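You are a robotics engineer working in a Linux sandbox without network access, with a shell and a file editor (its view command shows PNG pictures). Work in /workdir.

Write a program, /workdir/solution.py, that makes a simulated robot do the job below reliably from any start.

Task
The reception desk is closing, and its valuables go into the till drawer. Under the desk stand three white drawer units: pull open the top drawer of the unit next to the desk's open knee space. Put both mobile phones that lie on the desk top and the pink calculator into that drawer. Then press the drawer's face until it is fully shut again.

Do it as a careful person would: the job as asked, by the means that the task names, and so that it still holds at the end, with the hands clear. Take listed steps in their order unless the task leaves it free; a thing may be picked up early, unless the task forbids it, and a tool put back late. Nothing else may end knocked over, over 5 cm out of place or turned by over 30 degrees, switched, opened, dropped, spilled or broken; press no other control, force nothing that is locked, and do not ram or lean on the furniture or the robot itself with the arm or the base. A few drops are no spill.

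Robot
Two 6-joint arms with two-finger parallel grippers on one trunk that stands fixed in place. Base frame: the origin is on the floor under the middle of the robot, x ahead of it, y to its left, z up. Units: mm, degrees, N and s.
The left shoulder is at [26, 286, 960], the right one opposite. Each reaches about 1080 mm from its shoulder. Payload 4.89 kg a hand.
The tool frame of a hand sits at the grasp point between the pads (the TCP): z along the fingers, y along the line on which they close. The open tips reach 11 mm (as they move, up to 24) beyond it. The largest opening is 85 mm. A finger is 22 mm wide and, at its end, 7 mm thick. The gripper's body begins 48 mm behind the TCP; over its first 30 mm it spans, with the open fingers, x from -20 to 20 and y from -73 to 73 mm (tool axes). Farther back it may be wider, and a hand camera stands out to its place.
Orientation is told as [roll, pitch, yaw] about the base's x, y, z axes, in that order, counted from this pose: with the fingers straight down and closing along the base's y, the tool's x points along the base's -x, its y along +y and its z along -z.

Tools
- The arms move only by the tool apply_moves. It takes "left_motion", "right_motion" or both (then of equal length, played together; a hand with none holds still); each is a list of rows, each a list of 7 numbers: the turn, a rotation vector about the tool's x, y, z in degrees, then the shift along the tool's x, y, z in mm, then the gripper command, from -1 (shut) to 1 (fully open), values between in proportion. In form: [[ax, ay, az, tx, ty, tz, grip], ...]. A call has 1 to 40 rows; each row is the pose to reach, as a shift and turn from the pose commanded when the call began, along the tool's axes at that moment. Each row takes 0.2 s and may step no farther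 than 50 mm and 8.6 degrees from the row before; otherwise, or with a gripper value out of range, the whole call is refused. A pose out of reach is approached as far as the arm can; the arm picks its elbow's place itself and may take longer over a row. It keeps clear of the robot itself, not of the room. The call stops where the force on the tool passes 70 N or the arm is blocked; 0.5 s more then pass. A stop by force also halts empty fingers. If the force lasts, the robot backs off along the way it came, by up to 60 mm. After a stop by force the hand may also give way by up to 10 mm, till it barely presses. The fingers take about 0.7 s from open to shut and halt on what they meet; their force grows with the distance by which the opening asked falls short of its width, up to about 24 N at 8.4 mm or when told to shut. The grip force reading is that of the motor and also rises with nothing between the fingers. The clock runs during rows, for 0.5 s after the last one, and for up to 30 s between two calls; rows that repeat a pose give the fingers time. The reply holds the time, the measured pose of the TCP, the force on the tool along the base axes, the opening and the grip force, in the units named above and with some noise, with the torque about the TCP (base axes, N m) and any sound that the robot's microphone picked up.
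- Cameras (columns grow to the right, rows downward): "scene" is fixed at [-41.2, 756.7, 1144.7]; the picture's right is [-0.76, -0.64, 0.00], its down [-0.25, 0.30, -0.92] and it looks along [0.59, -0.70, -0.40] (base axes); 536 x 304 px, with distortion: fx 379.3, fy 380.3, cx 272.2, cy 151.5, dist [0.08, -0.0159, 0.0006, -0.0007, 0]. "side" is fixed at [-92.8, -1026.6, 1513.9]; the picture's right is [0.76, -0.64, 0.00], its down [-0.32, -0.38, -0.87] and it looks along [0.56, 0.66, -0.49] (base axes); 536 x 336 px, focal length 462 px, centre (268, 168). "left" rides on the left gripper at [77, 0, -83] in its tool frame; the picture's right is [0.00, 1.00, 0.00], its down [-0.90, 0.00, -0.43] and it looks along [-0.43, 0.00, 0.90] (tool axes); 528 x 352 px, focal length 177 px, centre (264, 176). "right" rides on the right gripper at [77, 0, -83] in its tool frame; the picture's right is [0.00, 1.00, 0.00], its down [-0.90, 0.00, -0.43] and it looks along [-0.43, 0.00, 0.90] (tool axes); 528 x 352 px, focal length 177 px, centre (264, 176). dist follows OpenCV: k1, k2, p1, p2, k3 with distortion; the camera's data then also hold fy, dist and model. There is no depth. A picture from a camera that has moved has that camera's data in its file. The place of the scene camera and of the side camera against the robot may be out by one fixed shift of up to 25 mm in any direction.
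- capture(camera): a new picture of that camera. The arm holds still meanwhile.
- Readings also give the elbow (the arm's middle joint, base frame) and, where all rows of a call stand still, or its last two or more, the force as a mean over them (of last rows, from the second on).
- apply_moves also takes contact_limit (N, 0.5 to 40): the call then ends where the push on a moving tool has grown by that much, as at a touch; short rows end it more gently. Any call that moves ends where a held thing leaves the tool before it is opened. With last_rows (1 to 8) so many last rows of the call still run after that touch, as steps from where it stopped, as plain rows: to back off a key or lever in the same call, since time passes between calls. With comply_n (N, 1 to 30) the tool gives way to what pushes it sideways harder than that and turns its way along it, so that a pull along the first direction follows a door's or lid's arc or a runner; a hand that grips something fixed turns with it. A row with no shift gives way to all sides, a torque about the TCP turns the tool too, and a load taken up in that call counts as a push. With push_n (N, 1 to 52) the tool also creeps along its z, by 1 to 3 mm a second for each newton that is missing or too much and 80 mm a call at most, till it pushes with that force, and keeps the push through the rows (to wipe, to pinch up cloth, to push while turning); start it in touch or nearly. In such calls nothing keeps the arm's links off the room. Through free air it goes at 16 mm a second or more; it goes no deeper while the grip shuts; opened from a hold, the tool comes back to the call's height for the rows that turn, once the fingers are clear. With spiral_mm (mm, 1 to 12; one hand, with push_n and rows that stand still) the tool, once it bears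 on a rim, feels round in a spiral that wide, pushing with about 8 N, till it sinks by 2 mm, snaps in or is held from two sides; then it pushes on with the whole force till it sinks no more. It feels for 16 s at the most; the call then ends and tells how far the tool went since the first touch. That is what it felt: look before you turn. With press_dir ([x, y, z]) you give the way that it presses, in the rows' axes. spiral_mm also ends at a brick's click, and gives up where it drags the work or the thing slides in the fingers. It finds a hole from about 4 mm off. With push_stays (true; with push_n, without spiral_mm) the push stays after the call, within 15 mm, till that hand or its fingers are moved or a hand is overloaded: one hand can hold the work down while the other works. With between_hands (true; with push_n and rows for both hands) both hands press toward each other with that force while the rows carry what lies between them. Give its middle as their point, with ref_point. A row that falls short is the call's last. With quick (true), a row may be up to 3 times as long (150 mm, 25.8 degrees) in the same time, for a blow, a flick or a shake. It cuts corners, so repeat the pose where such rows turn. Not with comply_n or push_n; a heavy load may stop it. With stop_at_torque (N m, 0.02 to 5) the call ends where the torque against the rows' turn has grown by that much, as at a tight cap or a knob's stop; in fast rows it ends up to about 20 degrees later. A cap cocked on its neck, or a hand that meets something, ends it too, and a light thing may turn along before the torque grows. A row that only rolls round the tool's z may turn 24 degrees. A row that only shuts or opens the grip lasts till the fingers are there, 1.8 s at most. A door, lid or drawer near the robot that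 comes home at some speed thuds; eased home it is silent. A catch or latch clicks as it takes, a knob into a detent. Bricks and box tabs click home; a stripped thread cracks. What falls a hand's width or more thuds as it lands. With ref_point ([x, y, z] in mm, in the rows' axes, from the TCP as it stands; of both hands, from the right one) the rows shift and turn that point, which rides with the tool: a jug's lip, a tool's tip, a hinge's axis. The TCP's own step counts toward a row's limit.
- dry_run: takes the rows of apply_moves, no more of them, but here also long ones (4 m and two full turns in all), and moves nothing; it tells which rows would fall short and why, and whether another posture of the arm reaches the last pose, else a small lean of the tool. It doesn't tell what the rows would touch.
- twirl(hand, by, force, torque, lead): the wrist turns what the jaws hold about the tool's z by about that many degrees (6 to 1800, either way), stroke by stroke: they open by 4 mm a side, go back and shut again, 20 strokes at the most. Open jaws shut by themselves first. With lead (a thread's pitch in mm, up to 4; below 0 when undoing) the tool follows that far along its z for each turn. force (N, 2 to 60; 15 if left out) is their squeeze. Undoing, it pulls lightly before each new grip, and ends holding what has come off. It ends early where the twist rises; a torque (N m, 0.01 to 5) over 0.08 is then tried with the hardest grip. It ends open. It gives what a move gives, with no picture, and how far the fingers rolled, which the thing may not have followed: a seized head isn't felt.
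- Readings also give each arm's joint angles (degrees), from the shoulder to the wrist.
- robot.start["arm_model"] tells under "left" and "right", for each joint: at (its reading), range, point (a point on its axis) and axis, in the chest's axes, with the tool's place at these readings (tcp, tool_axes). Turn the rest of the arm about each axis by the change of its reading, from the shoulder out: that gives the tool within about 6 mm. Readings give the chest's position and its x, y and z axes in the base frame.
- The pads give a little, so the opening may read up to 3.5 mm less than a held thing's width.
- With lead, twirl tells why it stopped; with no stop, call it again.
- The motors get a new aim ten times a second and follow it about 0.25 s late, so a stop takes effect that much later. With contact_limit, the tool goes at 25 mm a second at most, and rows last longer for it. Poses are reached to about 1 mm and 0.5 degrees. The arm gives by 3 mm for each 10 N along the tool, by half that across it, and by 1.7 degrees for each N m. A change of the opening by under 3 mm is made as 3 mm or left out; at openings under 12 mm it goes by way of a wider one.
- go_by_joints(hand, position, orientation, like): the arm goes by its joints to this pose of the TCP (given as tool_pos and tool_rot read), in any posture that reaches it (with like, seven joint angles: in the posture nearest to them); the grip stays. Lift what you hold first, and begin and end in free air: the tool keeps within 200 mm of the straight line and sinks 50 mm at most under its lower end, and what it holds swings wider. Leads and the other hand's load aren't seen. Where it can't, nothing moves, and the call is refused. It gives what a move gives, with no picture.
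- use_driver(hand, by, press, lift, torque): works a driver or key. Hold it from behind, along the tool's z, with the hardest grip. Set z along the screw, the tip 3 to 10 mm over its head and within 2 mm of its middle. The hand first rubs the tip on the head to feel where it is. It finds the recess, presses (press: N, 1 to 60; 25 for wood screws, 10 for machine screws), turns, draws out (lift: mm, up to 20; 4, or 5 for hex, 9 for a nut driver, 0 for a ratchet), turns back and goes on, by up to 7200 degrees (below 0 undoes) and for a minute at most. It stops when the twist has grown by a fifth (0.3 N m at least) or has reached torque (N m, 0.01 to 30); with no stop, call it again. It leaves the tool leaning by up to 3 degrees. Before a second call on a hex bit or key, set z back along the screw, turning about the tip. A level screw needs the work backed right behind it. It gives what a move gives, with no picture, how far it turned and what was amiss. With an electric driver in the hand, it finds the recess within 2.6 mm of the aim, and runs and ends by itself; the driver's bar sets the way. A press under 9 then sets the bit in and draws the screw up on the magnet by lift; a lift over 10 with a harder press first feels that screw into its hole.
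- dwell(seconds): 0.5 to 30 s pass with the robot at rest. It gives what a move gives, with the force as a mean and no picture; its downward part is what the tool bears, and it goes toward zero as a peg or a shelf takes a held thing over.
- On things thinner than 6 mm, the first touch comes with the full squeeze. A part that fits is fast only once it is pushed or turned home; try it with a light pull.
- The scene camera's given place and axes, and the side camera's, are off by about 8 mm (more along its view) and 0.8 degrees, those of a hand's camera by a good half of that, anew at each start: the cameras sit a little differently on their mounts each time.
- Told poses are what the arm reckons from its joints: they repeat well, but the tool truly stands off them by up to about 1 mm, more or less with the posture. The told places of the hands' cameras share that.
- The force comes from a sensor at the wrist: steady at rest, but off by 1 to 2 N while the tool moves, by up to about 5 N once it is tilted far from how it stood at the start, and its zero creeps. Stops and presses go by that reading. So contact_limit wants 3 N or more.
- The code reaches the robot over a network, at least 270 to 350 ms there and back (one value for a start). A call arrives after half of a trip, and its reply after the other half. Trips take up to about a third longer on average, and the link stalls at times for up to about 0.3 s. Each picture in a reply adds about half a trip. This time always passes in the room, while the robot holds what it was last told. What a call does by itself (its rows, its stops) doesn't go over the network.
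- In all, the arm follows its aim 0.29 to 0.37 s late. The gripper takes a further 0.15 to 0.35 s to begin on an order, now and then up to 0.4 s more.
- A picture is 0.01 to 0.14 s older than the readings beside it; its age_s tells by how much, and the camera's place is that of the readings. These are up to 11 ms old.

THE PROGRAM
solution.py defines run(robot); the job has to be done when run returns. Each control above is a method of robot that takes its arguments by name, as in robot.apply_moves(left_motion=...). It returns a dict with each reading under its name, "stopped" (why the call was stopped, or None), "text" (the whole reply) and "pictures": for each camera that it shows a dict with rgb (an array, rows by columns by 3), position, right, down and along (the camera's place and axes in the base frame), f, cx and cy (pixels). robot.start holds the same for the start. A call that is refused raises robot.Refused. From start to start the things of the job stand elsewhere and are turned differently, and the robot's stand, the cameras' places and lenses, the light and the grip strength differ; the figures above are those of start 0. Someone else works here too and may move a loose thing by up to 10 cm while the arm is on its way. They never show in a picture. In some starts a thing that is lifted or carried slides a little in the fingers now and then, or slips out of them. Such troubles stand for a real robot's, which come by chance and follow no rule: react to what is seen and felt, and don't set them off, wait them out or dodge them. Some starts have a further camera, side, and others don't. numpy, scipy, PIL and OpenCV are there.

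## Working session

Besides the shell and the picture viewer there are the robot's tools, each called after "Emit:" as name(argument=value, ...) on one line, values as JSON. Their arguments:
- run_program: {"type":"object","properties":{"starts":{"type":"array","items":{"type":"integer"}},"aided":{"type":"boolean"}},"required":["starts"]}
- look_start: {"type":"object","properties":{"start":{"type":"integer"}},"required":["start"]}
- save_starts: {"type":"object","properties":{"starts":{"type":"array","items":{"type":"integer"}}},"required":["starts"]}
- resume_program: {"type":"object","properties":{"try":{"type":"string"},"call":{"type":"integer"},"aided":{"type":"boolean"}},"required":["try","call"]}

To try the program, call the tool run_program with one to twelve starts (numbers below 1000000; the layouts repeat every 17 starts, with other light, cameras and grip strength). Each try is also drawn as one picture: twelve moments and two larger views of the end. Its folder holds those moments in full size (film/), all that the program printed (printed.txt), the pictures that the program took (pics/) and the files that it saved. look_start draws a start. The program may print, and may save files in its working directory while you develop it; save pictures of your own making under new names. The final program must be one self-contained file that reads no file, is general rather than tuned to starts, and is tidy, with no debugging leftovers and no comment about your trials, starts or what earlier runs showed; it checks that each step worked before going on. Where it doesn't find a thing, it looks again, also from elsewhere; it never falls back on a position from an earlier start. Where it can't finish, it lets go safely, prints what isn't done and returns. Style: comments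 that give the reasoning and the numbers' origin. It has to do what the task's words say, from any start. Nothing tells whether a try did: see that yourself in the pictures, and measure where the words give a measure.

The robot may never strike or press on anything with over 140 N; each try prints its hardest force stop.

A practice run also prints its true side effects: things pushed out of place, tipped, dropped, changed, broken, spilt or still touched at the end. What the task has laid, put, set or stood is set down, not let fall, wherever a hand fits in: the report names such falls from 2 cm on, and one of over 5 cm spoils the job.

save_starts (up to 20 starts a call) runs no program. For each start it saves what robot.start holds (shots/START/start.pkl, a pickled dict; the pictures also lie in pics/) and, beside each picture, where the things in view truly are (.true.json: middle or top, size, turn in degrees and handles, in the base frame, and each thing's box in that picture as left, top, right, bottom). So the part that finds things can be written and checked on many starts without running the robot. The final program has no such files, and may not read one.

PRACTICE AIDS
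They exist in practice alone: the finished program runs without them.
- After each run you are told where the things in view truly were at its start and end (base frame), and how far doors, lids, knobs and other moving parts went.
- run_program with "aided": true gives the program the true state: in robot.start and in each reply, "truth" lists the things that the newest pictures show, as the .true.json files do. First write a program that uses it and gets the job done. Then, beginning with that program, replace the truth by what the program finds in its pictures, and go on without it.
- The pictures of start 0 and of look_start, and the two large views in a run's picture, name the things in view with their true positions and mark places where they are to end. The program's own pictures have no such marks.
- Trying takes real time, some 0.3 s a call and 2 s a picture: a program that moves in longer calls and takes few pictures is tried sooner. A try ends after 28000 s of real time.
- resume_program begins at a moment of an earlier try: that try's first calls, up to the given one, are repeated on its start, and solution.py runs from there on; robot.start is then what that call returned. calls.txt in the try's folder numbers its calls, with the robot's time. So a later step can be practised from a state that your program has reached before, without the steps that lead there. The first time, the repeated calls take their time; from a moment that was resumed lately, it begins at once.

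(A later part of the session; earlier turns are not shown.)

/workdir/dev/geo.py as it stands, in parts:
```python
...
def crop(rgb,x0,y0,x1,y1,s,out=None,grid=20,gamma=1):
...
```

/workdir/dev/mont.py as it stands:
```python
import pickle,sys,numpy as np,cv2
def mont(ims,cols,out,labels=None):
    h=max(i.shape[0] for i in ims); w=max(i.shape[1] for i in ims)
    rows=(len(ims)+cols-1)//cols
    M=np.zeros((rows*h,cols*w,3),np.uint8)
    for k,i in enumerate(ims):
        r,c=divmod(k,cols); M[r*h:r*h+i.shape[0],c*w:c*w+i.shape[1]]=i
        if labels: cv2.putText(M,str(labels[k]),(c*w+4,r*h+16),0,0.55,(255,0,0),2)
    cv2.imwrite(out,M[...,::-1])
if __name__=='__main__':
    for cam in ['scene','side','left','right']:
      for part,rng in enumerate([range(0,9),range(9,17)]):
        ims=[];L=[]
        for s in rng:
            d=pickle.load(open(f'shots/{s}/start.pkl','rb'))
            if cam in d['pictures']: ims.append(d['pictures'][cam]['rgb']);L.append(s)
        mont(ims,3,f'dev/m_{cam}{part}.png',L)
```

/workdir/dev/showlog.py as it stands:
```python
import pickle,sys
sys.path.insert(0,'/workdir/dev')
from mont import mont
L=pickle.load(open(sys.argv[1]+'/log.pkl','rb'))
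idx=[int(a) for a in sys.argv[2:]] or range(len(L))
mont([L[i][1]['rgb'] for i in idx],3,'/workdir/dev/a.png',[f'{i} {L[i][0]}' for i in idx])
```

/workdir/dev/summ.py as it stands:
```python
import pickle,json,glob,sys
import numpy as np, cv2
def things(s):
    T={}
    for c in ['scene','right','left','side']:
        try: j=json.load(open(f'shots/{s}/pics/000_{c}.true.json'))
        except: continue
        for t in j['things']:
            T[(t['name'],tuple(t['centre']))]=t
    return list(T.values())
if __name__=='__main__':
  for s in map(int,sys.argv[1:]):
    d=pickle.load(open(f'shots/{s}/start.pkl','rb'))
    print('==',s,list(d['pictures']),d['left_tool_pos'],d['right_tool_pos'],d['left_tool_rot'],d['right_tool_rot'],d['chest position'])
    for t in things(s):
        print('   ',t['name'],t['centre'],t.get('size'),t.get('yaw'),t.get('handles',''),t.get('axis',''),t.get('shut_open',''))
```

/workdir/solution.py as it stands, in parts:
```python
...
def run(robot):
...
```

Emit:
run_program(starts=[0,1,2,3,4,5,6,7,8], aided=true)

```text
start 0: the program ran to its end; ended at 34 s after 20 calls; force stops 0; side effects: none; picture: runs/006_start0/film.png
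truly, at the start (base frame, mm): top supplies pedestal drawer middle [813.0, 230.0, 556.0], slid to 0.0 (shut 0.0, open 325.0); mobile phone middle [833.0, -226.0, 734.0], turned 38.0 degrees; mobile phone middle [737.0, -383.0, 734.0], turned -72.0 degrees; calculator middle [1032.0, -368.0, 738.0], turned -162.0 degrees; desk bell middle [760.0, 250.0, 761.0], turned -90.0 degrees; shaker cup lid middle [660.0, -625.0, 867.0], turned 90.0 degrees; shaker cup middle [660.0, -625.0, 798.0], turned 90.0 degrees
truly, at the end (base frame, mm): top supplies pedestal drawer middle [813.0, 230.0, 556.0], slid to 0.0 (shut 0.0, open 325.0); mobile phone middle [833.0, -226.0, 734.0], turned 38.0 degrees; mobile phone middle [737.0, -383.0, 734.0], turned -72.0 degrees; calculator middle [1032.0, -368.0, 738.0], turned -162.0 degrees; lid middle [991.0, -166.0, 993.0], turned 90.0 degrees; water bottle middle [991.0, -166.0, 864.0], turned 90.0 degrees; drink flask lid middle [938.0, -608.0, 878.0], turned 90.0 degrees; price stand middle [1130.0, -77.0, 880.0], turned 2.0 degrees
truly, parts that move: top supplies pedestal drawer slides from 0 (shut) to 325 (open) mm: 0 at the start, 0 to 0 on the way, 0 at the end; cash box key turns from 0 (shut) to 90 (open) degrees: -0 at the start, -0 to -0 on the way, -0 at the end

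start 1: the program ran to its end; ended at 34 s after 20 calls; force stops 0; side effects: none; picture: runs/006_start1/film.png
truly, at the start (base frame, mm): top supplies pedestal drawer middle [813.0, 280.0, 556.0], slid to 0.0 (shut 0.0, open 325.0); mobile phone middle [841.0, -84.0, 734.0], turned -71.0 degrees; mobile phone middle [732.0, -327.0, 734.0], turned 143.0 degrees; calculator middle [1030.0, -335.0, 738.0], turned -57.0 degrees; desk bell middle [760.0, 300.0, 761.0], turned -90.0 degrees; notepad middle [960.0, 230.0, 734.0], turned 0.0 degrees; cash box key middle [812.0, 535.0, 760.0], turned to -0.0 degrees (shut 0.0, open 90.0); shaker cup lid middle [660.0, -575.0, 867.0], turned 90.0 degrees; lid middle [991.0, -115.0, 993.0], turned 90.0 degrees; cash box lid middle [897.0, 530.0, 806.0], turned to -0.0 degrees (shut 0.0, open 105.0); water bottle middle [991.0, -115.0, 864.0], turned 90.0 degrees; shaker cup middle [660.0, -575.0, 798.0], turned 90.0 degrees; cash box middle [900.0, 530.0, 756.0], turned -90.0 degrees
truly, at the end (base frame, mm): top supplies pedestal drawer middle [813.0, 280.0, 556.0], slid to 0.0 (shut 0.0, open 325.0); mobile phone middle [841.0, -84.0, 734.0], turned -71.0 degrees; mobile phone middle [732.0, -327.0, 734.0], turned 143.0 degrees; calculator middle [1030.0, -335.0, 738.0], turned -57.0 degrees; lid middle [991.0, -115.0, 993.0], turned 90.0 degrees; water bottle middle [991.0, -115.0, 864.0], turned 90.0 degrees; drink flask lid middle [938.0, -557.0, 878.0], turned 90.0 degrees; price stand middle [1130.0, -27.0, 880.0], turned 2.0 degrees; pen middle [710.0, 680.0, 735.0], turned -90.0 degrees
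truly, parts that move: top supplies pedestal drawer slides from 0 (shut) to 325 (open) mm: 0 at the start, 0 to 0 on the way, 0 at the end; cash box key turns from 0 (shut) to 90 (open) degrees: -0 at the start, -0 to -0 on the way, -0 at the end; cash box lid turns from 0 (shut) to 105 (open) degrees: -0 at the start, -0 to -0 on the way, -0 at the end

start 2: the program ran to its end; ended at 31 s after 20 calls; force stops 0; side effects: none; picture: runs/006_start2/film.png
truly, at the start (base frame, mm): top supplies pedestal drawer middle [813.0, 230.0, 556.0], slid to 0.0 (shut 0.0, open 325.0); mobile phone middle [883.0, -285.0, 734.0], turned 170.0 degrees; mobile phone middle [734.0, -323.0, 734.0], turned -136.0 degrees; calculator middle [887.0, -484.0, 738.0], turned -10.0 degrees; desk bell middle [760.0, 250.0, 761.0], turned -90.0 degrees; shaker cup lid middle [660.0, -625.0, 867.0], turned 90.0 degrees; shaker cup middle [660.0, -625.0, 798.0], turned 90.0 degrees
truly, at the end (base frame, mm): top supplies pedestal drawer middle [813.0, 230.0, 556.0], slid to 0.0 (shut 0.0, open 325.0); mobile phone middle [883.0, -285.0, 734.0], turned 170.0 degrees; mobile phone middle [734.0, -323.0, 734.0], turned -136.0 degrees; calculator middle [887.0, -484.0, 738.0], turned -10.0 degrees; lid middle [991.0, -166.0, 993.0], turned 90.0 degrees; water bottle middle [991.0, -166.0, 864.0], turned 90.0 degrees; drink flask lid middle [938.0, -608.0, 878.0], turned 90.0 degrees; price stand middle [1130.0, -77.0, 880.0], turned 2.0 degrees
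truly, parts that move: top supplies pedestal drawer slides from 0 (shut) to 325 (open) mm: 0 at the start, 0 to 0 on the way, 0 at the end; cash box key turns from 0 (shut) to 90 (open) degrees: -0 at the start, -0 to -0 on the way, -0 at the end

start 3: the program ran to its end; ended at 34 s after 20 calls; force stops 0; side effects: none; picture: runs/006_start3/film.png
truly, at the start (base frame, mm): top supplies pedestal drawer middle [813.0, 180.0, 556.0], slid to 0.0 (shut 0.0, open 325.0); mobile phone middle [1037.0, -458.0, 734.0], turned 64.0 degrees; mobile phone middle [721.0, -507.0, 734.0], turned 152.0 degrees; calculator middle [872.0, -311.0, 738.0], turned -98.0 degrees; desk bell middle [760.0, 200.0, 761.0], turned -90.0 degrees; shaker cup lid middle [660.0, -675.0, 867.0], turned 90.0 degrees; lid middle [991.0, -215.0, 993.0], turned 90.0 degrees; shaker cup middle [660.0, -675.0, 798.0], turned 90.0 degrees; water bottle middle [991.0, -215.0, 864.0], turned 90.0 degrees; drink flask lid middle [938.0, -657.0, 878.0], turned 90.0 degrees; drink flask middle [938.0, -657.0, 793.0], turned 90.0 degrees
truly, at the end (base frame, mm): top supplies pedestal drawer middle [813.0, 180.0, 556.0], slid to 0.0 (shut 0.0, open 325.0); mobile phone middle [1037.0, -458.0, 734.0], turned 64.0 degrees; mobile phone middle [721.0, -507.0, 734.0], turned 152.0 degrees; calculator middle [872.0, -311.0, 738.0], turned -98.0 degrees; lid middle [991.0, -215.0, 993.0], turned 90.0 degrees; water bottle middle [991.0, -215.0, 864.0], turned 90.0 degrees; drink flask lid middle [938.0, -657.0, 878.0], turned 90.0 degrees; price stand middle [1130.0, -127.0, 880.0], turned 2.0 degrees
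truly, parts that move: top supplies pedestal drawer slides from 0 (shut) to 325 (open) mm: 0 at the start, 0 to 0 on the way, 0 at the end; cash box key turns from 0 (shut) to 90 (open) degrees: -0 at the start, -0 to -0 on the way, -0 at the end

start 4: the program ran to its end; ended at 32 s after 20 calls; force stops 0; side effects: none; picture: runs/006_start4/film.png
truly, at the start (base frame, mm): top supplies pedestal drawer middle [813.0, 280.0, 556.0], slid to 0.0 (shut 0.0, open 325.0); mobile phone middle [1034.0, -337.0, 734.0], turned -106.0 degrees; mobile phone middle [719.0, -218.0, 734.0], turned -33.0 degrees; calculator middle [782.0, -501.0, 738.0], turned 138.0 degrees; desk bell middle [760.0, 300.0, 761.0], turned -90.0 degrees; shaker cup lid middle [660.0, -575.0, 867.0], turned 90.0 degrees; shaker cup middle [660.0, -575.0, 798.0], turned 90.0 degrees; lid middle [991.0, -116.0, 993.0], turned 90.0 degrees; water bottle middle [991.0, -116.0, 864.0], turned 90.0 degrees
truly, at the end (base frame, mm): top supplies pedestal drawer middle [813.0, 280.0, 556.0], slid to 0.0 (shut 0.0, open 325.0); mobile phone middle [1034.0, -337.0, 734.0], turned -106.0 degrees; mobile phone middle [719.0, -218.0, 734.0], turned -33.0 degrees; calculator middle [782.0, -501.0, 738.0], turned 138.0 degrees; lid middle [991.0, -116.0, 993.0], turned 90.0 degrees; water bottle middle [991.0, -116.0, 864.0], turned 90.0 degrees; drink flask lid middle [938.0, -558.0, 878.0], turned 90.0 degrees; price stand middle [1130.0, -27.0, 880.0], turned 2.0 degrees; pen middle [710.0, 680.0, 735.0], turned -90.0 degrees
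truly, parts that move: top supplies pedestal drawer slides from 0 (shut) to 325 (open) mm: 0 at the start, 0 to 0 on the way, 0 at the end; cash box key turns from 0 (shut) to 90 (open) degrees: -0 at the start, -0 to -0 on the way, -0 at the end

start 5: the program ran to its end; ended at 34 s after 20 calls; force stops 0; side effects: none; picture: runs/006_start5/film.png
truly, at the start (base frame, mm): top supplies pedestal drawer middle [813.0, 130.0, 556.0], slid to 0.0 (shut 0.0, open 325.0); mobile phone middle [858.0, -267.0, 734.0], turned -171.0 degrees; mobile phone middle [714.0, -450.0, 734.0], turned -138.0 degrees; calculator middle [892.0, -594.0, 738.0], turned 104.0 degrees; desk bell middle [760.0, 150.0, 761.0], turned -90.0 degrees; shaker cup lid middle [660.0, -725.0, 867.0], turned 90.0 degrees; shaker cup middle [660.0, -725.0, 798.0], turned 90.0 degrees; notepad middle [960.0, 80.0, 734.0], turned 0.0 degrees; cash box key middle [813.0, 385.0, 760.0], turned to -0.0 degrees (shut 0.0, open 90.0); cash box lid middle [897.0, 380.0, 806.0], turned to -0.0 degrees (shut 0.0, open 105.0); drink flask lid middle [938.0, -707.0, 878.0], turned 90.0 degrees; lid middle [991.0, -265.0, 993.0], turned 90.0 degrees; cash box middle [900.0, 380.0, 756.0], turned -90.0 degrees
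truly, at the end (base frame, mm): top supplies pedestal drawer middle [813.0, 130.0, 556.0], slid to 0.0 (shut 0.0, open 325.0); mobile phone middle [858.0, -267.0, 734.0], turned -171.0 degrees; mobile phone middle [714.0, -450.0, 734.0], turned -138.0 degrees; calculator middle [892.0, -594.0, 738.0], turned 104.0 degrees; lid middle [991.0, -265.0, 993.0], turned 90.0 degrees; water bottle middle [991.0, -265.0, 864.0], turned 90.0 degrees; drink flask lid middle [938.0, -707.0, 878.0], turned 90.0 degrees; price stand middle [1130.0, -177.0, 880.0], turned 2.0 degrees
truly, parts that move: top supplies pedestal drawer slides from 0 (shut) to 325 (open) mm: 0 at the start, 0 to 0 on the way, 0 at the end; cash box key turns from 0 (shut) to 90 (open) degrees: -0 at the start, -0 to -0 on the way, -0 at the end; cash box lid turns from 0 (shut) to 105 (open) degrees: -0 at the start, -0 to -0 on the way, -0 at the end

start 6: the program ran to its end; ended at 35 s after 20 calls; force stops 0; side effects: none; picture: runs/006_start6/film.png
truly, at the start (base frame, mm): top supplies pedestal drawer middle [813.0, 180.0, 556.0], slid to 0.0 (shut 0.0, open 325.0); mobile phone middle [1106.0, -459.0, 734.0], turned -125.0 degrees; mobile phone middle [710.0, -270.0, 734.0], turned -138.0 degrees; calculator middle [715.0, -546.0, 738.0], turned -155.0 degrees; shaker cup lid middle [660.0, -675.0, 867.0], turned 90.0 degrees; shaker cup middle [660.0, -675.0, 798.0], turned 90.0 degrees; desk bell middle [760.0, 200.0, 761.0], turned -90.0 degrees; drink flask lid middle [938.0, -657.0, 878.0], turned 90.0 degrees; notepad middle [960.0, 130.0, 734.0], turned 0.0 degrees; cash box key middle [812.0, 435.0, 760.0], turned to -0.0 degrees (shut 0.0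, open 90.0); drink flask middle [938.0, -657.0, 793.0], turned 90.0 degrees; cash box lid middle [897.0, 430.0, 806.0], turned to -0.0 degrees (shut 0.0, open 105.0)
truly, at the end (base frame, mm): top supplies pedestal drawer middle [813.0, 180.0, 556.0], slid to 0.0 (shut 0.0, open 325.0); mobile phone middle [1106.0, -459.0, 734.0], turned -125.0 degrees; mobile phone middle [710.0, -270.0, 734.0], turned -138.0 degrees; calculator middle [715.0, -546.0, 738.0], turned -155.0 degrees; lid middle [991.0, -215.0, 993.0], turned 90.0 degrees; water bottle middle [991.0, -215.0, 864.0], turned 90.0 degrees; drink flask lid middle [938.0, -657.0, 878.0], turned 90.0 degrees; price stand middle [1130.0, -127.0, 880.0], turned 2.0 degrees
truly, parts that move: top supplies pedestal drawer slides from 0 (shut) to 325 (open) mm: 0 at the start, 0 to 0 on the way, 0 at the end; cash box key turns from 0 (shut) to 90 (open) degrees: -0 at the start, -0 to -0 on the way, -0 at the end; cash box lid turns from 0 (shut) to 105 (open) degrees: -0 at the start, -0 to -0 on the way, -0 at the end

start 7: the program ran to its end; ended at 35 s after 20 calls; force stops 0; side effects: none; picture: runs/006_start7/film.png
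truly, at the start (base frame, mm): top supplies pedestal drawer middle [813.0, 230.0, 556.0], slid to 0.0 (shut 0.0, open 325.0); mobile phone middle [1004.0, -310.0, 734.0], turned 122.0 degrees; mobile phone middle [762.0, -402.0, 734.0], turned 16.0 degrees; calculator middle [928.0, -466.0, 738.0], turned 79.0 degrees; shaker cup lid middle [660.0, -625.0, 867.0], turned 90.0 degrees; shaker cup middle [660.0, -625.0, 798.0], turned 90.0 degrees; desk bell middle [760.0, 250.0, 761.0], turned -90.0 degrees; drink flask lid middle [938.0, -608.0, 878.0], turned 90.0 degrees; drink flask middle [938.0, -608.0, 793.0], turned 90.0 degrees; cash box key middle [813.0, 485.0, 760.0], turned to -0.0 degrees (shut 0.0, open 90.0)
truly, at the end (base frame, mm): top supplies pedestal drawer middle [813.0, 230.0, 556.0], slid to 0.0 (shut 0.0, open 325.0); mobile phone middle [1004.0, -310.0, 734.0], turned 122.0 degrees; mobile phone middle [762.0, -402.0, 734.0], turned 16.0 degrees; calculator middle [928.0, -466.0, 738.0], turned 79.0 degrees; lid middle [991.0, -166.0, 993.0], turned 90.0 degrees; water bottle middle [991.0, -166.0, 864.0], turned 90.0 degrees; drink flask lid middle [938.0, -608.0, 878.0], turned 90.0 degrees; price stand middle [1130.0, -77.0, 880.0], turned 2.0 degrees
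truly, parts that move: top supplies pedestal drawer slides from 0 (shut) to 325 (open) mm: 0 at the start, 0 to 0 on the way, 0 at the end; cash box key turns from 0 (shut) to 90 (open) degrees: -0 at the start, -0 to -0 on the way, -0 at the end

start 8: the program ran to its end; ended at 34 s after 20 calls; force stops 0; side effects: none; picture: runs/006_start8/film.png
truly, at the start (base frame, mm): top supplies pedestal drawer middle [813.0, 180.0, 556.0], slid to 0.0 (shut 0.0, open 325.0); mobile phone middle [807.0, -199.0, 734.0], turned -48.0 degrees; mobile phone middle [757.0, -446.0, 734.0], turned 18.0 degrees; calculator middle [907.0, -534.0, 738.0], turned 78.0 degrees; shaker cup lid middle [660.0, -675.0, 867.0], turned 90.0 degrees; lid middle [991.0, -216.0, 993.0], turned 90.0 degrees; water bottle middle [991.0, -216.0, 864.0], turned 90.0 degrees; desk bell middle [760.0, 200.0, 761.0], turned -90.0 degrees; shaker cup middle [660.0, -675.0, 798.0], turned 90.0 degrees; drink flask lid middle [938.0, -658.0, 878.0], turned 90.0 degrees; drink flask middle [938.0, -658.0, 793.0], turned 90.0 degrees
truly, at the end (base frame, mm): top supplies pedestal drawer middle [813.0, 180.0, 556.0], slid to 0.0 (shut 0.0, open 325.0); mobile phone middle [807.0, -199.0, 734.0], turned -48.0 degrees; mobile phone middle [757.0, -446.0, 734.0], turned 18.0 degrees; calculator middle [907.0, -534.0, 738.0], turned 78.0 degrees; lid middle [991.0, -216.0, 993.0], turned 90.0 degrees; water bottle middle [991.0, -216.0, 864.0], turned 90.0 degrees; drink flask lid middle [938.0, -658.0, 878.0], turned 90.0 degrees; price stand middle [1130.0, -127.0, 880.0], turned 2.0 degrees
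truly, parts that move: top supplies pedestal drawer slides from 0 (shut) to 325 (open) mm: 0 at the start, 0 to 0 on the way, 0 at the end; cash box key turns from 0 (shut) to 90 (open) degrees: -0 at the start, -0 to -0 on the way, -0 at the end
```

```bash
cd /workdir; cat runs/006_start*/printed.txt | head; python3 dev/showlog.py runs/006_start6
```

```text
(no output)
```

View /workdir/dev/a.png

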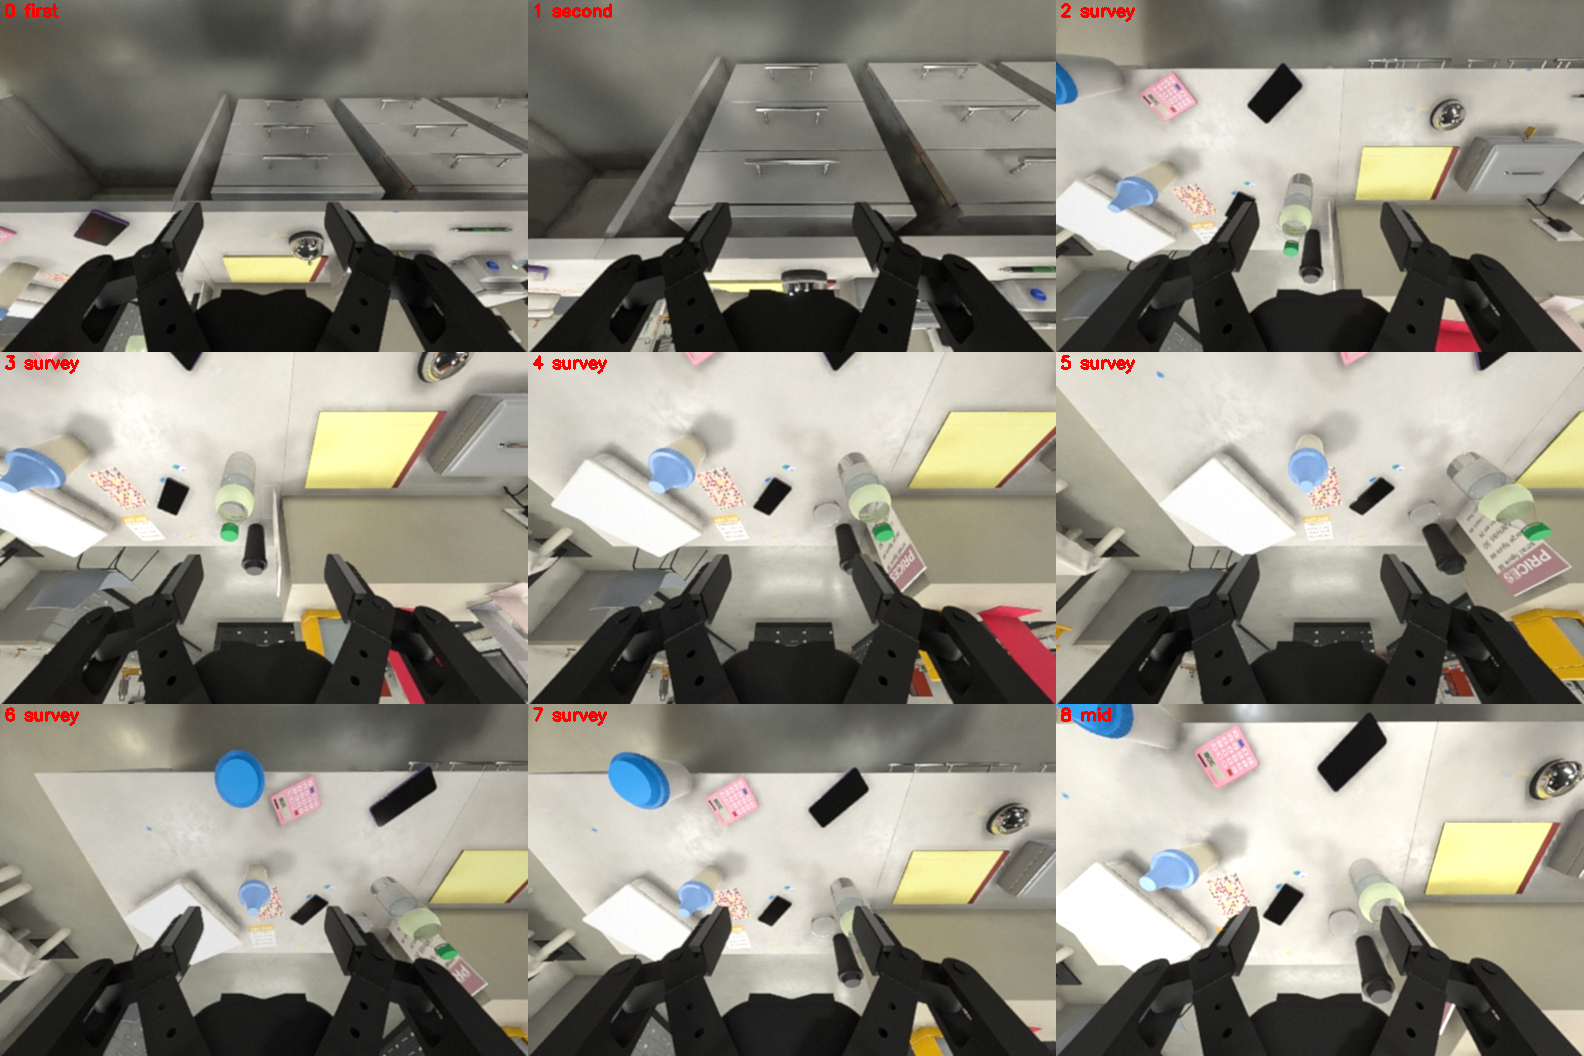

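```bash
cd /workdir; python3 - <<'E'
import pickle,sys
sys.path.insert(0,'dev')
from geo import *
from mont import mont
ims=[]
for s in (0,4,6,7):
    L=pickle.load(open(f'runs/006_start{s}/log.pkl','rb'))
    mx=np.max([l[1]['rgb'] for l in L],0)
    ims.append(crop(mx,135,190,395,300,3,grid=20,gamma=0.7))
    ims.append(crop(L[8][1]['rgb'],135,190,395,300,3,grid=20,gamma=0.7))
mont(ims,2,'dev/a.png')
E
```

```text
(no output)
```

View /workdir/dev/a.png

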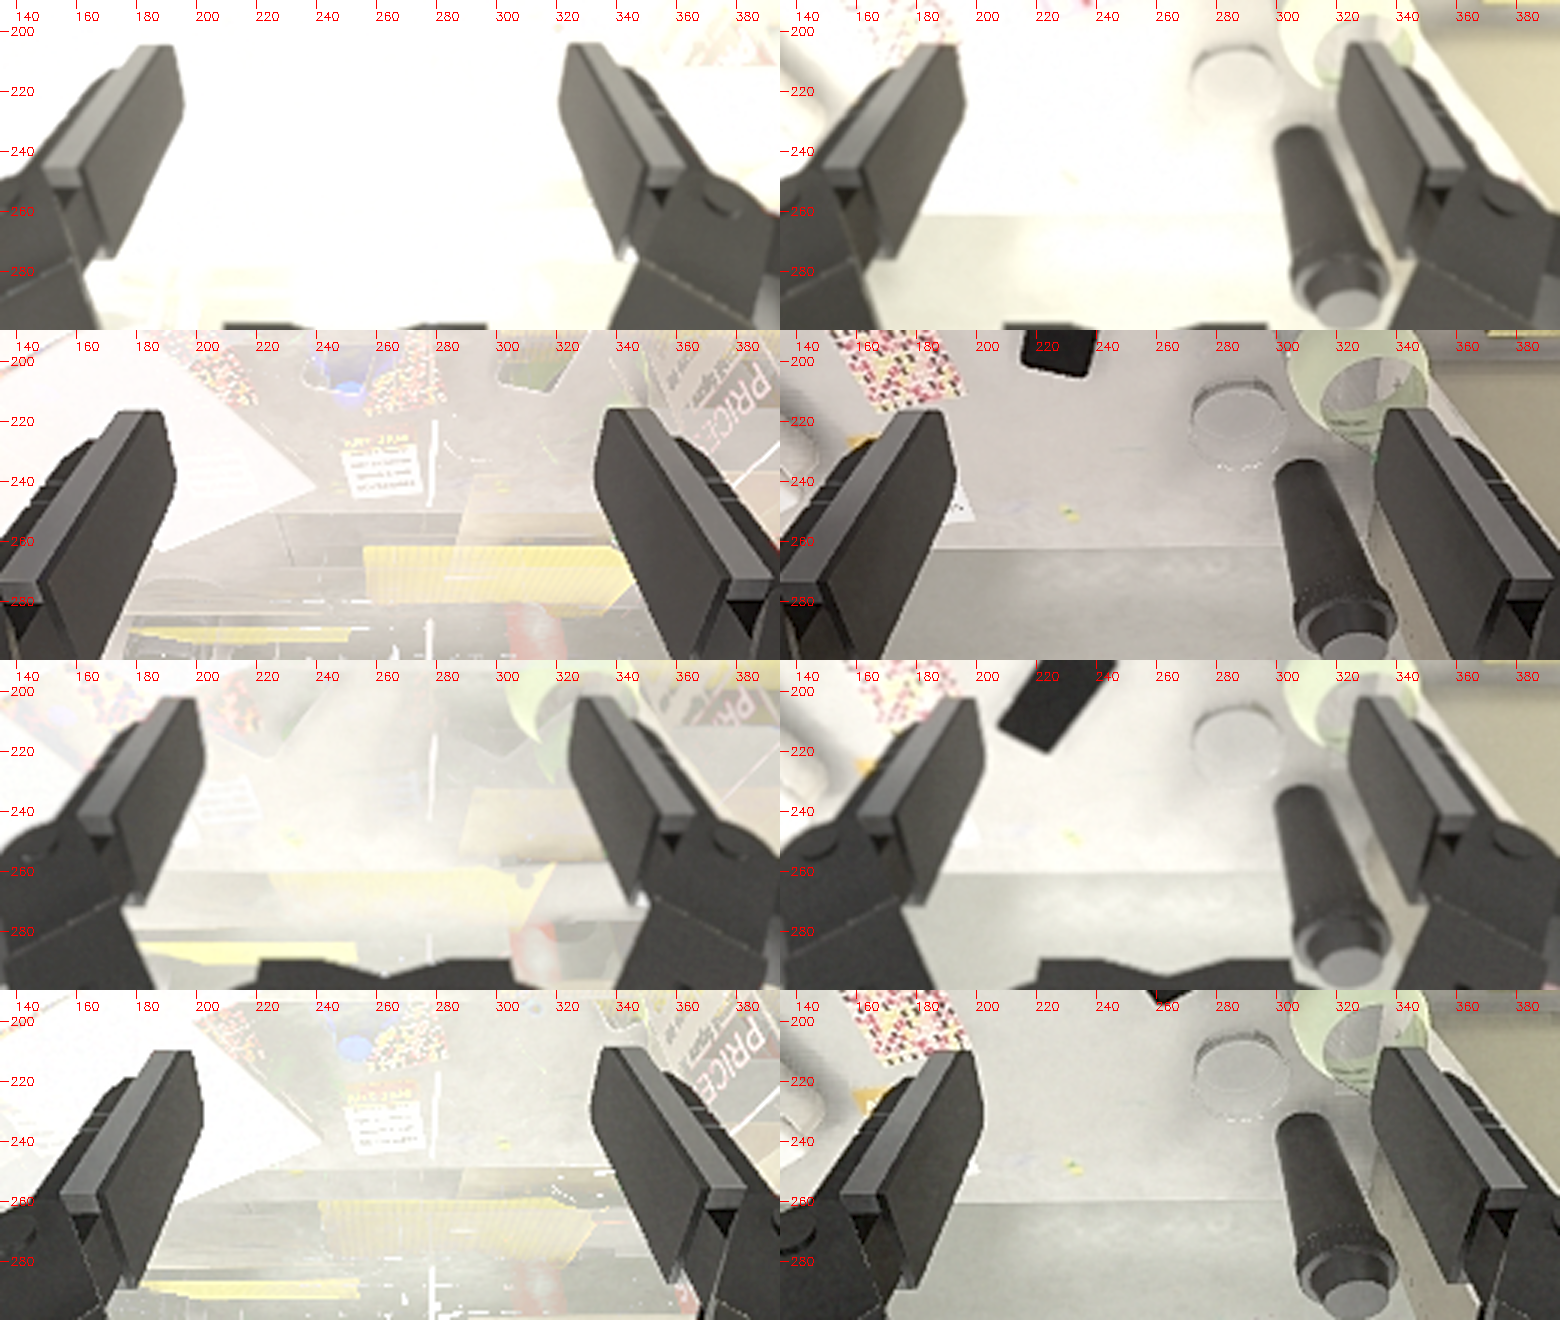

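```bash
cd /workdir; python3 - <<'E'
import pickle,sys,numpy as np
from scipy.spatial.transform import Rotation as Rot
np.set_printoptions(precision=2,suppress=True,linewidth=200)
a=np.radians(25.5); N=np.array([[0,1,0],[-np.cos(a),0,-np.sin(a)],[-np.sin(a),0,np.cos(a)]])
for f in ['006_start4','006_start6','005_start0']:
    L=pickle.load(open(f'runs/{f}/log.pkl','rb'))
    for tag,c,p,R,w in L[:20:2 if len(L)>10 else 1]:
        if c['f']>200: continue
        A=np.array([c['right'],c['down'],c['along']])@R
        print(f,tag,R.T@(c['position']-p),np.degrees(Rot.from_matrix(A.T@N).as_rotvec()),c['age_s'],w)
E
```

```text
006_start4 first [ 77.28  -1.35 -83.81] [-0.09 -0.12 -0.23] 0.057 85.2
006_start4 second [ 77.66  -1.1  -83.28] [-0.13 -0.1  -0.06] 0.049 85.2
006_start4 survey [ 77.39  -0.71 -82.93] [ 0.08 -0.03 -0.02] 0.05 85.2
006_start4 survey [ 77.21  -0.8  -83.22] [ 0.03 -0.19 -0.08] 0.028 85.2
006_start4 survey [ 76.98  -0.86 -83.63] [ 0.11 -0.01 -0.05] 0.027 85.2
006_start4 survey [ 77.2   -0.98 -83.61] [-0.05 -0.05 -0.05] 0.046 85.2
006_start4 survey [ 76.92  -1.21 -83.68] [-0.05  0.15 -0.05] 0.037 85.2
006_start4 survey [ 77.33  -0.95 -83.33] [-0.14 -0.04 -0.08] 0.04 85.2
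006_start4 mid [ 77.07  -1.13 -83.38] [ 0.06  0.02 -0.05] 0.057 85.2
006_start6 first [ 76.27  -1.53 -83.34] [-0.1   0.03  0.02] 0.036 85.0
006_start6 second [ 76.4   -1.68 -82.79] [-0.1  -0.06  0.05] 0.046 85.0
006_start6 survey [ 76.73  -0.9  -83.64] [ 0.01 -0.09  0.03] 0.05 85.0
006_start6 survey [ 76.17  -1.24 -83.51] [-0.31 -0.07  0.18] 0.036 85.0
006_start6 survey [ 76.08  -1.03 -83.24] [0.05 0.05 0.09] 0.021 85.0
006_start6 survey [ 76.15  -0.83 -83.06] [0.05 0.03 0.07] 0.048 85.0
006_start6 survey [ 75.83  -0.85 -84.08] [-0.02  0.16  0.04] 0.034 85.0
006_start6 survey [ 76.38  -1.35 -83.29] [-0.21  0.04  0.  ] 0.048 85.0
006_start6 mid [ 76.25  -1.35 -83.67] [-0.03 -0.04  0.04] 0.026 85.0
005_start0 t [ 77.6    0.44 -83.3 ] [-0.12 -0.15  0.08] 0.035 0.0
005_start0 t [ 77.37   0.79 -83.54] [-0.09 -0.02  0.07] 0.03 0.0
005_start0 t [ 77.39   0.6  -83.84] [-0.08 -0.04  0.02] 0.031 0.0
005_start0 t [ 77.78   0.93 -83.14] [-0.13 -0.11  0.06] 0.027 85.1
005_start0 t [ 77.66   0.85 -83.34] [-0.11 -0.12 -0.05] 0.02 85.1
005_start0 t [ 77.28   0.73 -83.54] [-0.11 -0.07  0.  ] 0.049 73.3
005_start0 t [ 77.85   0.92 -83.64] [-0.12 -0.09 -0.03] 0.038 73.3
005_start0 t [ 77.55   1.13 -83.34] [-0.14 -0.05 -0.01] 0.024 85.1
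005_start0 t [ 77.67  -0.71 -83.17] [-0.06  0.15  0.  ] 0.044 85.1
005_start0 t [ 77.54  -0.44 -83.97] [-0.07  0.14 -0.  ] 0.042 85.1
```

```bash
cd /workdir
cat > dev/p1_head.py <<'E'
"""Lock two phones and the pink calculator away in the top drawer beside the knee space.

The right arm does all the work and sees with its own hand camera; the left arm only makes
room.  Units are mm, degrees and N.  Sizes of the furniture and of the things are fixed and
stand below; where anything is, is measured anew in every run.
"""
from dataclasses import dataclass, replace

import cv2
import numpy as np
from scipy import ndimage
from scipy.optimize import least_squares
from scipy.spatial.transform import Rotation

# ---- The furniture, as measured by touch.  Depths count from the desk's front edge inward.
DESK_TOP = 730.0
DESK_DEPTH = 620.0       # the part of the top that is searched; the arm reaches about 500
BAR_DEPTH = -18.0        # the handle bar of a shut drawer stands out this far
BAR_HEIGHTS = (570.0, 400.0, 130.0)
BAR_LENGTH = 164.0
FACE_DEPTH = 20.0        # the face of a shut drawer
FACE_TOP = 634.6
FACE_THICKNESS = 18.0
FACE_HALF_WIDTH = 207.0
TRAVEL = 325.0           # from shut to the runners' end stop
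DRAWER_FLOOR = 537.0
DRAWER_RIM = 600.0
DRAWER_HALF_WIDTH = 160.0
DRAWER_FRONT_WALL = 30.0  # from the face to the inside: the panel and the box's own wall

X, Y, Z = np.eye(3)
DOWN = np.diag([-1.0, 1.0, -1.0])  # the tool's axes at orientation [0, 0, 0]


@dataclass(frozen=True)
class Kind:
    """A kind of thing to put away."""
    name: str
    length: float
    width: float
    thickness: float  # of the case; the calculator's keys stand 3 mm higher
    rim: float        # how far inside its outline a fingertip may press to slide it


PHONE = Kind("phone", 152.0, 73.0, 9.0, 18.0)
# The calculator's keys begin 9 mm inside its outline, and they are not to be pressed.
CALCULATOR = Kind("calculator", 116.0, 80.0, 12.6, 5.0)
WANTED = (PHONE, PHONE, CALCULATOR)


class Failure(Exception):
    """A step did not work and cannot be repeated safely."""


def direction(angle):
    """The level unit vector at that angle from the base's x."""
    return np.array([np.cos(np.radians(angle)), np.sin(np.radians(angle)), 0.0])


def wrap(angle, period=360.0):
    return (angle + period / 2) % period - period / 2


@dataclass(frozen=True)
class Item:
    """A thing that lies flat: its middle, the heading of its length, the height under it."""
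    kind: Kind
    x: float
    y: float
    yaw: float
    level: float

    @property
    def centre(self):
        return np.array([self.x, self.y, self.level])

    def point(self, along, across, up=0.0):
        """Base coordinates of places given in the thing's own axes."""
        along, across, up = (np.asarray(v, float)[..., None] for v in (along, across, up))
        return (self.centre + along * direction(self.yaw) + across * direction(self.yaw + 90)
                + up * Z)

    def distance(self, other):
        return float(np.hypot(self.x - other.x, self.y - other.y))


@dataclass(frozen=True)
class Desk:
    """A point on the desk's front edge and the heading into the desk."""
    x: float
    y: float
    yaw: float

    def point(self, depth, left, z):
        depth, left, z = (np.asarray(v, float)[..., None] for v in (depth, left, z))
        return (np.array([self.x, self.y, 0.0]) + depth * direction(self.yaw)
                + left * direction(self.yaw + 90) + z * Z)

    def local(self, points):
        """Depth, distance to the left and height of points in the base frame."""
        axes = np.array([direction(self.yaw), direction(self.yaw + 90), Z])
        return (np.asarray(points) - [self.x, self.y, 0.0]) @ axes.T
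E
cat > dev/p2_see.py <<'E'


# ======================================================================== seeing

@dataclass(frozen=True)
class Mount:
    """The hand camera in the tool's frame, and the pixels that the gripper doesn't hide."""
    origin: np.ndarray
    axes: np.ndarray  # rows: the picture's right, its down, the line of view
    free: np.ndarray


class View:
    """A picture of the hand camera together with the pose of the tool that took it."""

    def __init__(self, picture, position, axes, mount):
        self.rgb = np.asarray(picture["rgb"], np.float32)
        self.grey = self.rgb.mean(axis=2)
        self.focal = float(picture["f"])
        # Pixel centres lie at whole numbers here, half a pixel short of the camera's count.
        self.middle = np.array([picture["cx"], picture["cy"]]) - 0.5
        self.tool_position, self.tool_axes, self.mount = position, axes, mount

    @property
    def origin(self):
        return self.tool_position + self.tool_axes @ self.mount.origin

    def project(self, points):
        local = (points - self.origin) @ self.tool_axes @ self.mount.axes.T
        return self.middle + self.focal * local[..., :2] / np.maximum(local[..., 2:], 1e-3)

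    def sample(self, image, points):
        """The image's values at points in the base frame; NaN where they can't be seen."""
        pixels = self.project(points).reshape(-1, 2)
        values = read_pixels(image, pixels)
        values[read_pixels(self.mount.free, pixels) < 0.99] = np.nan
        return values.reshape(points.shape[:-1] + image.shape[2:])


def read_pixels(image, pixels):
    """Bilinear values at a list of pixels, 0 outside the image."""
    padded = np.zeros((-(-len(pixels) // 1024) * 1024, 2), np.float32)  # remap wants a 2-D map
    padded[:len(pixels)] = np.clip(pixels, -9, 9999)
    values = cv2.remap(image, padded.reshape(-1, 1024, 2), None, cv2.INTER_LINEAR)
    return values.reshape((-1,) + image.shape[2:])[:len(pixels)]


def known_mean(values, axis, least=1):
    """The mean of the values that aren't NaN, and NaN where they are fewer than least."""
    count = np.isfinite(values).sum(axis)
    return np.where(count >= least, np.nansum(values, axis) / np.maximum(count, 1), np.nan)


def steepest_fall(profiles, offsets):
    """Where each profile falls most steeply, to a fraction of a sample, and how steeply."""
    fall = np.nan_to_num(-np.gradient(profiles, offsets, axis=1))
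    rows = np.arange(len(fall))
    best = fall[:, 1:-1].argmax(axis=1) + 1
    # The fall's centre of mass is steadier than its peak where the picture is grainy.
    near = np.abs(np.arange(len(offsets)) - best[:, None]) <= len(offsets) // 5
    weight = np.maximum(fall - 0.5 * fall[rows, best, None], 0) * near + 1e-12
    return (weight * offsets).sum(axis=1) / weight.sum(axis=1), fall[rows, best]


def pad_outline(opening):
    """Points on the outline of the two open pads (tool frame) and a point just outside each.

    A pad is 22 mm wide, 7.5 mm thick and 37 mm long, and ends 11 mm beyond the TCP.
    """
    inner, outer = opening / 2, opening / 2 + 7.5
    edges = [((11, inner + 1.5, 11), (11, outer - 1.5, 11), (0, 0, 1), 4),  # the tip, near side
             ((9, inner, 11), (-9, inner, 11), (0, -1, 0), 7),             # the tip, inner side
             ((-11, inner, 8), (-11, inner, -22), (0, -1, 0), 12),         # far side of the pad
             ((11, outer, 9.5), (11, outer, 5), (0, 1, 0), 3)]             # its back
    points = np.vstack([np.linspace(a, b, n) for a, b, _, n in edges])
    along = np.vstack([np.tile(np.subtract(b, a), (n, 1)) for a, b, _, n in edges])
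    out = np.vstack([np.tile(o, (n, 1)) for _, _, o, n in edges])
    return [np.vstack([v, v * [1, -1, 1]]) for v in (points, along, out)]


def calibrate_mount(views, opening):
    """Find where the camera truly sits on the hand, from the outline of the open pads.

    The told place is off by several millimetres, but the calculator leaves only 2.5 mm to
    each finger.  In the brightest of several pictures, pixel by pixel, the black gripper
    stands on an evenly light ground.
    """
    told, view = views[0].mount, views[0]
    image = np.max([v.grey for v in views], axis=0)
    image /= np.percentile(image, 75)
    points, along, out = pad_outline(opening)

    def pixels(change, places):
        axes = Rotation.from_rotvec(change[3:], degrees=True).as_matrix() @ told.axes
        local = (places - told.origin - change[:3] @ told.axes) @ axes.T
        return view.middle + view.focal * local[..., :2] / local[..., 2:]

    change = np.zeros(6)
    at = pixels(change, points)
    normal = (pixels(change, points + 0.01 * along) - at)[:, ::-1] * [1, -1]
    normal *= np.sign(((pixels(change, points + out) - at) * normal).sum(axis=1))[:, None]
    normal /= np.linalg.norm(normal, axis=1, keepdims=True)

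    # First the shift alone, on a grid that spans three times the told error.
    shifts = np.mgrid[-14:15:1.5, -14:15:1.5, -26:27:2].reshape(3, -1).T
    at = pixels(change, points - (shifts @ told.axes)[:, None])
    contrast = (read_pixels(image, (at + 2.5 * normal).reshape(-1, 2))
                - read_pixels(image, (at - 2.5 * normal).reshape(-1, 2)))
    change[:3] = shifts[contrast.reshape(len(shifts), -1).mean(axis=1).argmax()]

    # Then shift and turn.  The pads say little about the turn, so the told 0.5 degrees hold it.
    offsets = np.linspace(-4, 4, 33)
    for _ in range(3):
        at = pixels(change, points)
        across = at[:, None] + offsets[:, None] * normal[:, None]
        found, _ = steepest_fall(-read_pixels(image, across.reshape(-1, 2)).reshape(len(at), -1),
                                 offsets)
        edge = at + found[:, None] * normal

        def misses(v):  # v[6]: bright surroundings bleed into a dark outline all round
            return np.r_[(((pixels(v[:6], points) - edge) * normal).sum(axis=1) - v[6]) / 0.3,
                         v[3:6] / 0.4, v[6] / 0.5]

        fit = least_squares(misses, np.r_[change, 0.0], loss="soft_l1")
        change = fit.x[:6]
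    if np.median(np.abs(fit.fun)) > 1.5:
        return None
    hidden, _ = ndimage.label(image < 0.4)
    gripper = np.isin(hidden, hidden[-1][hidden[-1] > 0])
    return Mount(told.origin + change[:3] @ told.axes,
                 Rotation.from_rotvec(change[3:], degrees=True).as_matrix() @ told.axes,
                 np.float32(~ndimage.binary_dilation(gripper, iterations=3)))


def find_desk_edge(views):
    """The desk's front edge: the long line where the light top ends over the darker floor."""
    depth, left = np.arange(450.0, 850.0, 1.0), np.arange(-400.0, 401.0, 20.0)
    middle = np.mean([v.origin[1] for v in views])
    best = (0.0, None)
    for yaw in np.arange(-10, 10.1, 0.25):
        frame = Desk(0.0, middle, yaw)
        grid = frame.point(depth[None, :], left[:, None], DESK_TOP)
        grey = np.log(np.stack([v.sample(v.grey, grid) for v in views]) + 10)
        rise = np.clip(grey[..., 6:] - grey[..., :-6], -0.7, 0.7)
        score = np.nan_to_num(known_mean(rise.reshape(-1, rise.shape[-1]), 0, least=30))
        score = ndimage.gaussian_filter1d(score, 1.0)
        if score.max() > best[0]:
            best = (score.max(), Desk(*frame.point(depth[score.argmax() + 3], 0, 0)[:2], yaw))
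    return best[1] if best[0] > 0.15 else None
E
cat > dev/ev.py <<'E'
import pickle,sys,time,glob,numpy as np
sys.path.insert(0,'/workdir/dev')
np.set_printoptions(precision=2,suppress=True,linewidth=200)
from summ import things
from mont import mont
import os
src=''.join(open('/workdir/dev/'+f).read() for f in ['p1_head.py','p2_see.py','p3_plan.py'] if os.path.exists('/workdir/dev/'+f))
exec(compile(src,'S','exec'),globals())
def told_mount(c,p,R):
    return Mount(R.T@(c['position']-p),np.array([c['right'],c['down'],c['along']])@R,np.ones(c['rgb'].shape[:2],np.float32))
def load(s,run='006'):
    L=pickle.load(open(f'/workdir/runs/{run}_start{s}/log.pkl','rb'))
    a=np.radians(25.5); m=Mount(np.array([77,0,-83.]),np.array([[0,1,0],[-np.cos(a),0,-np.sin(a)],[-np.sin(a),0,np.cos(a)]]),np.ones((352,528),np.float32))
    V=[View(c,p,R,m) for t,c,p,R,w in L if c['f']<200 and w>84]
    m2=calibrate_mount(V,85.0)
    V=[View(c,p,R,m2) for t,c,p,R,w in L if c['f']<200]
    return V,m,m2
E
cat > dev/t1.py <<'E'
exec(open('/workdir/dev/ev.py').read())
for s in range(9):
    t=time.time(); V,m,m2=load(s); t1=time.time()
    d=find_desk_edge(V[2:8])
    print(s,m2.origin-m.origin,np.degrees(Rotation.from_matrix(m2.axes@m.axes.T).as_rotvec()),round(d.x,1),d.yaw,round(t1-t,2),round(time.time()-t1,2))
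E
python3 dev/t1.py
```

```text
0 [-1.64  3.62 -3.6 ] [-0.5  -0.06 -0.12] 646.0 0.0 0.17 0.3
1 [  2.13   4.69 -12.01] [-0.21 -0.02 -0.34] 641.0 0.0 0.16 0.3
2 [-1.1   2.74 -3.5 ] [-0.75 -0.16  0.03] 645.0 0.0 0.11 0.3
3 [-1.85  3.   -5.51] [-0.52  0.02 -0.36] 644.0 0.25 0.11 0.3
4 [-4.14  0.13 11.24] [-1.   -0.21 -0.2 ] 643.0 0.0 0.11 0.3
5 [0.12 0.64 3.35] [-1.21 -0.09 -0.37] 642.0 0.0 0.1 0.3
6 [-2.27  0.25 -7.19] [-1.14  0.06 -0.06] 643.0 0.0 0.1 0.33
7 [-1.61 -2.62  3.24] [-0.34 -0.24 -0.36] 645.0 0.0 0.11 0.3
8 [-1.15 -3.39 13.57] [-0.7   0.13 -0.22] 645.0 0.0 0.1 0.31
```

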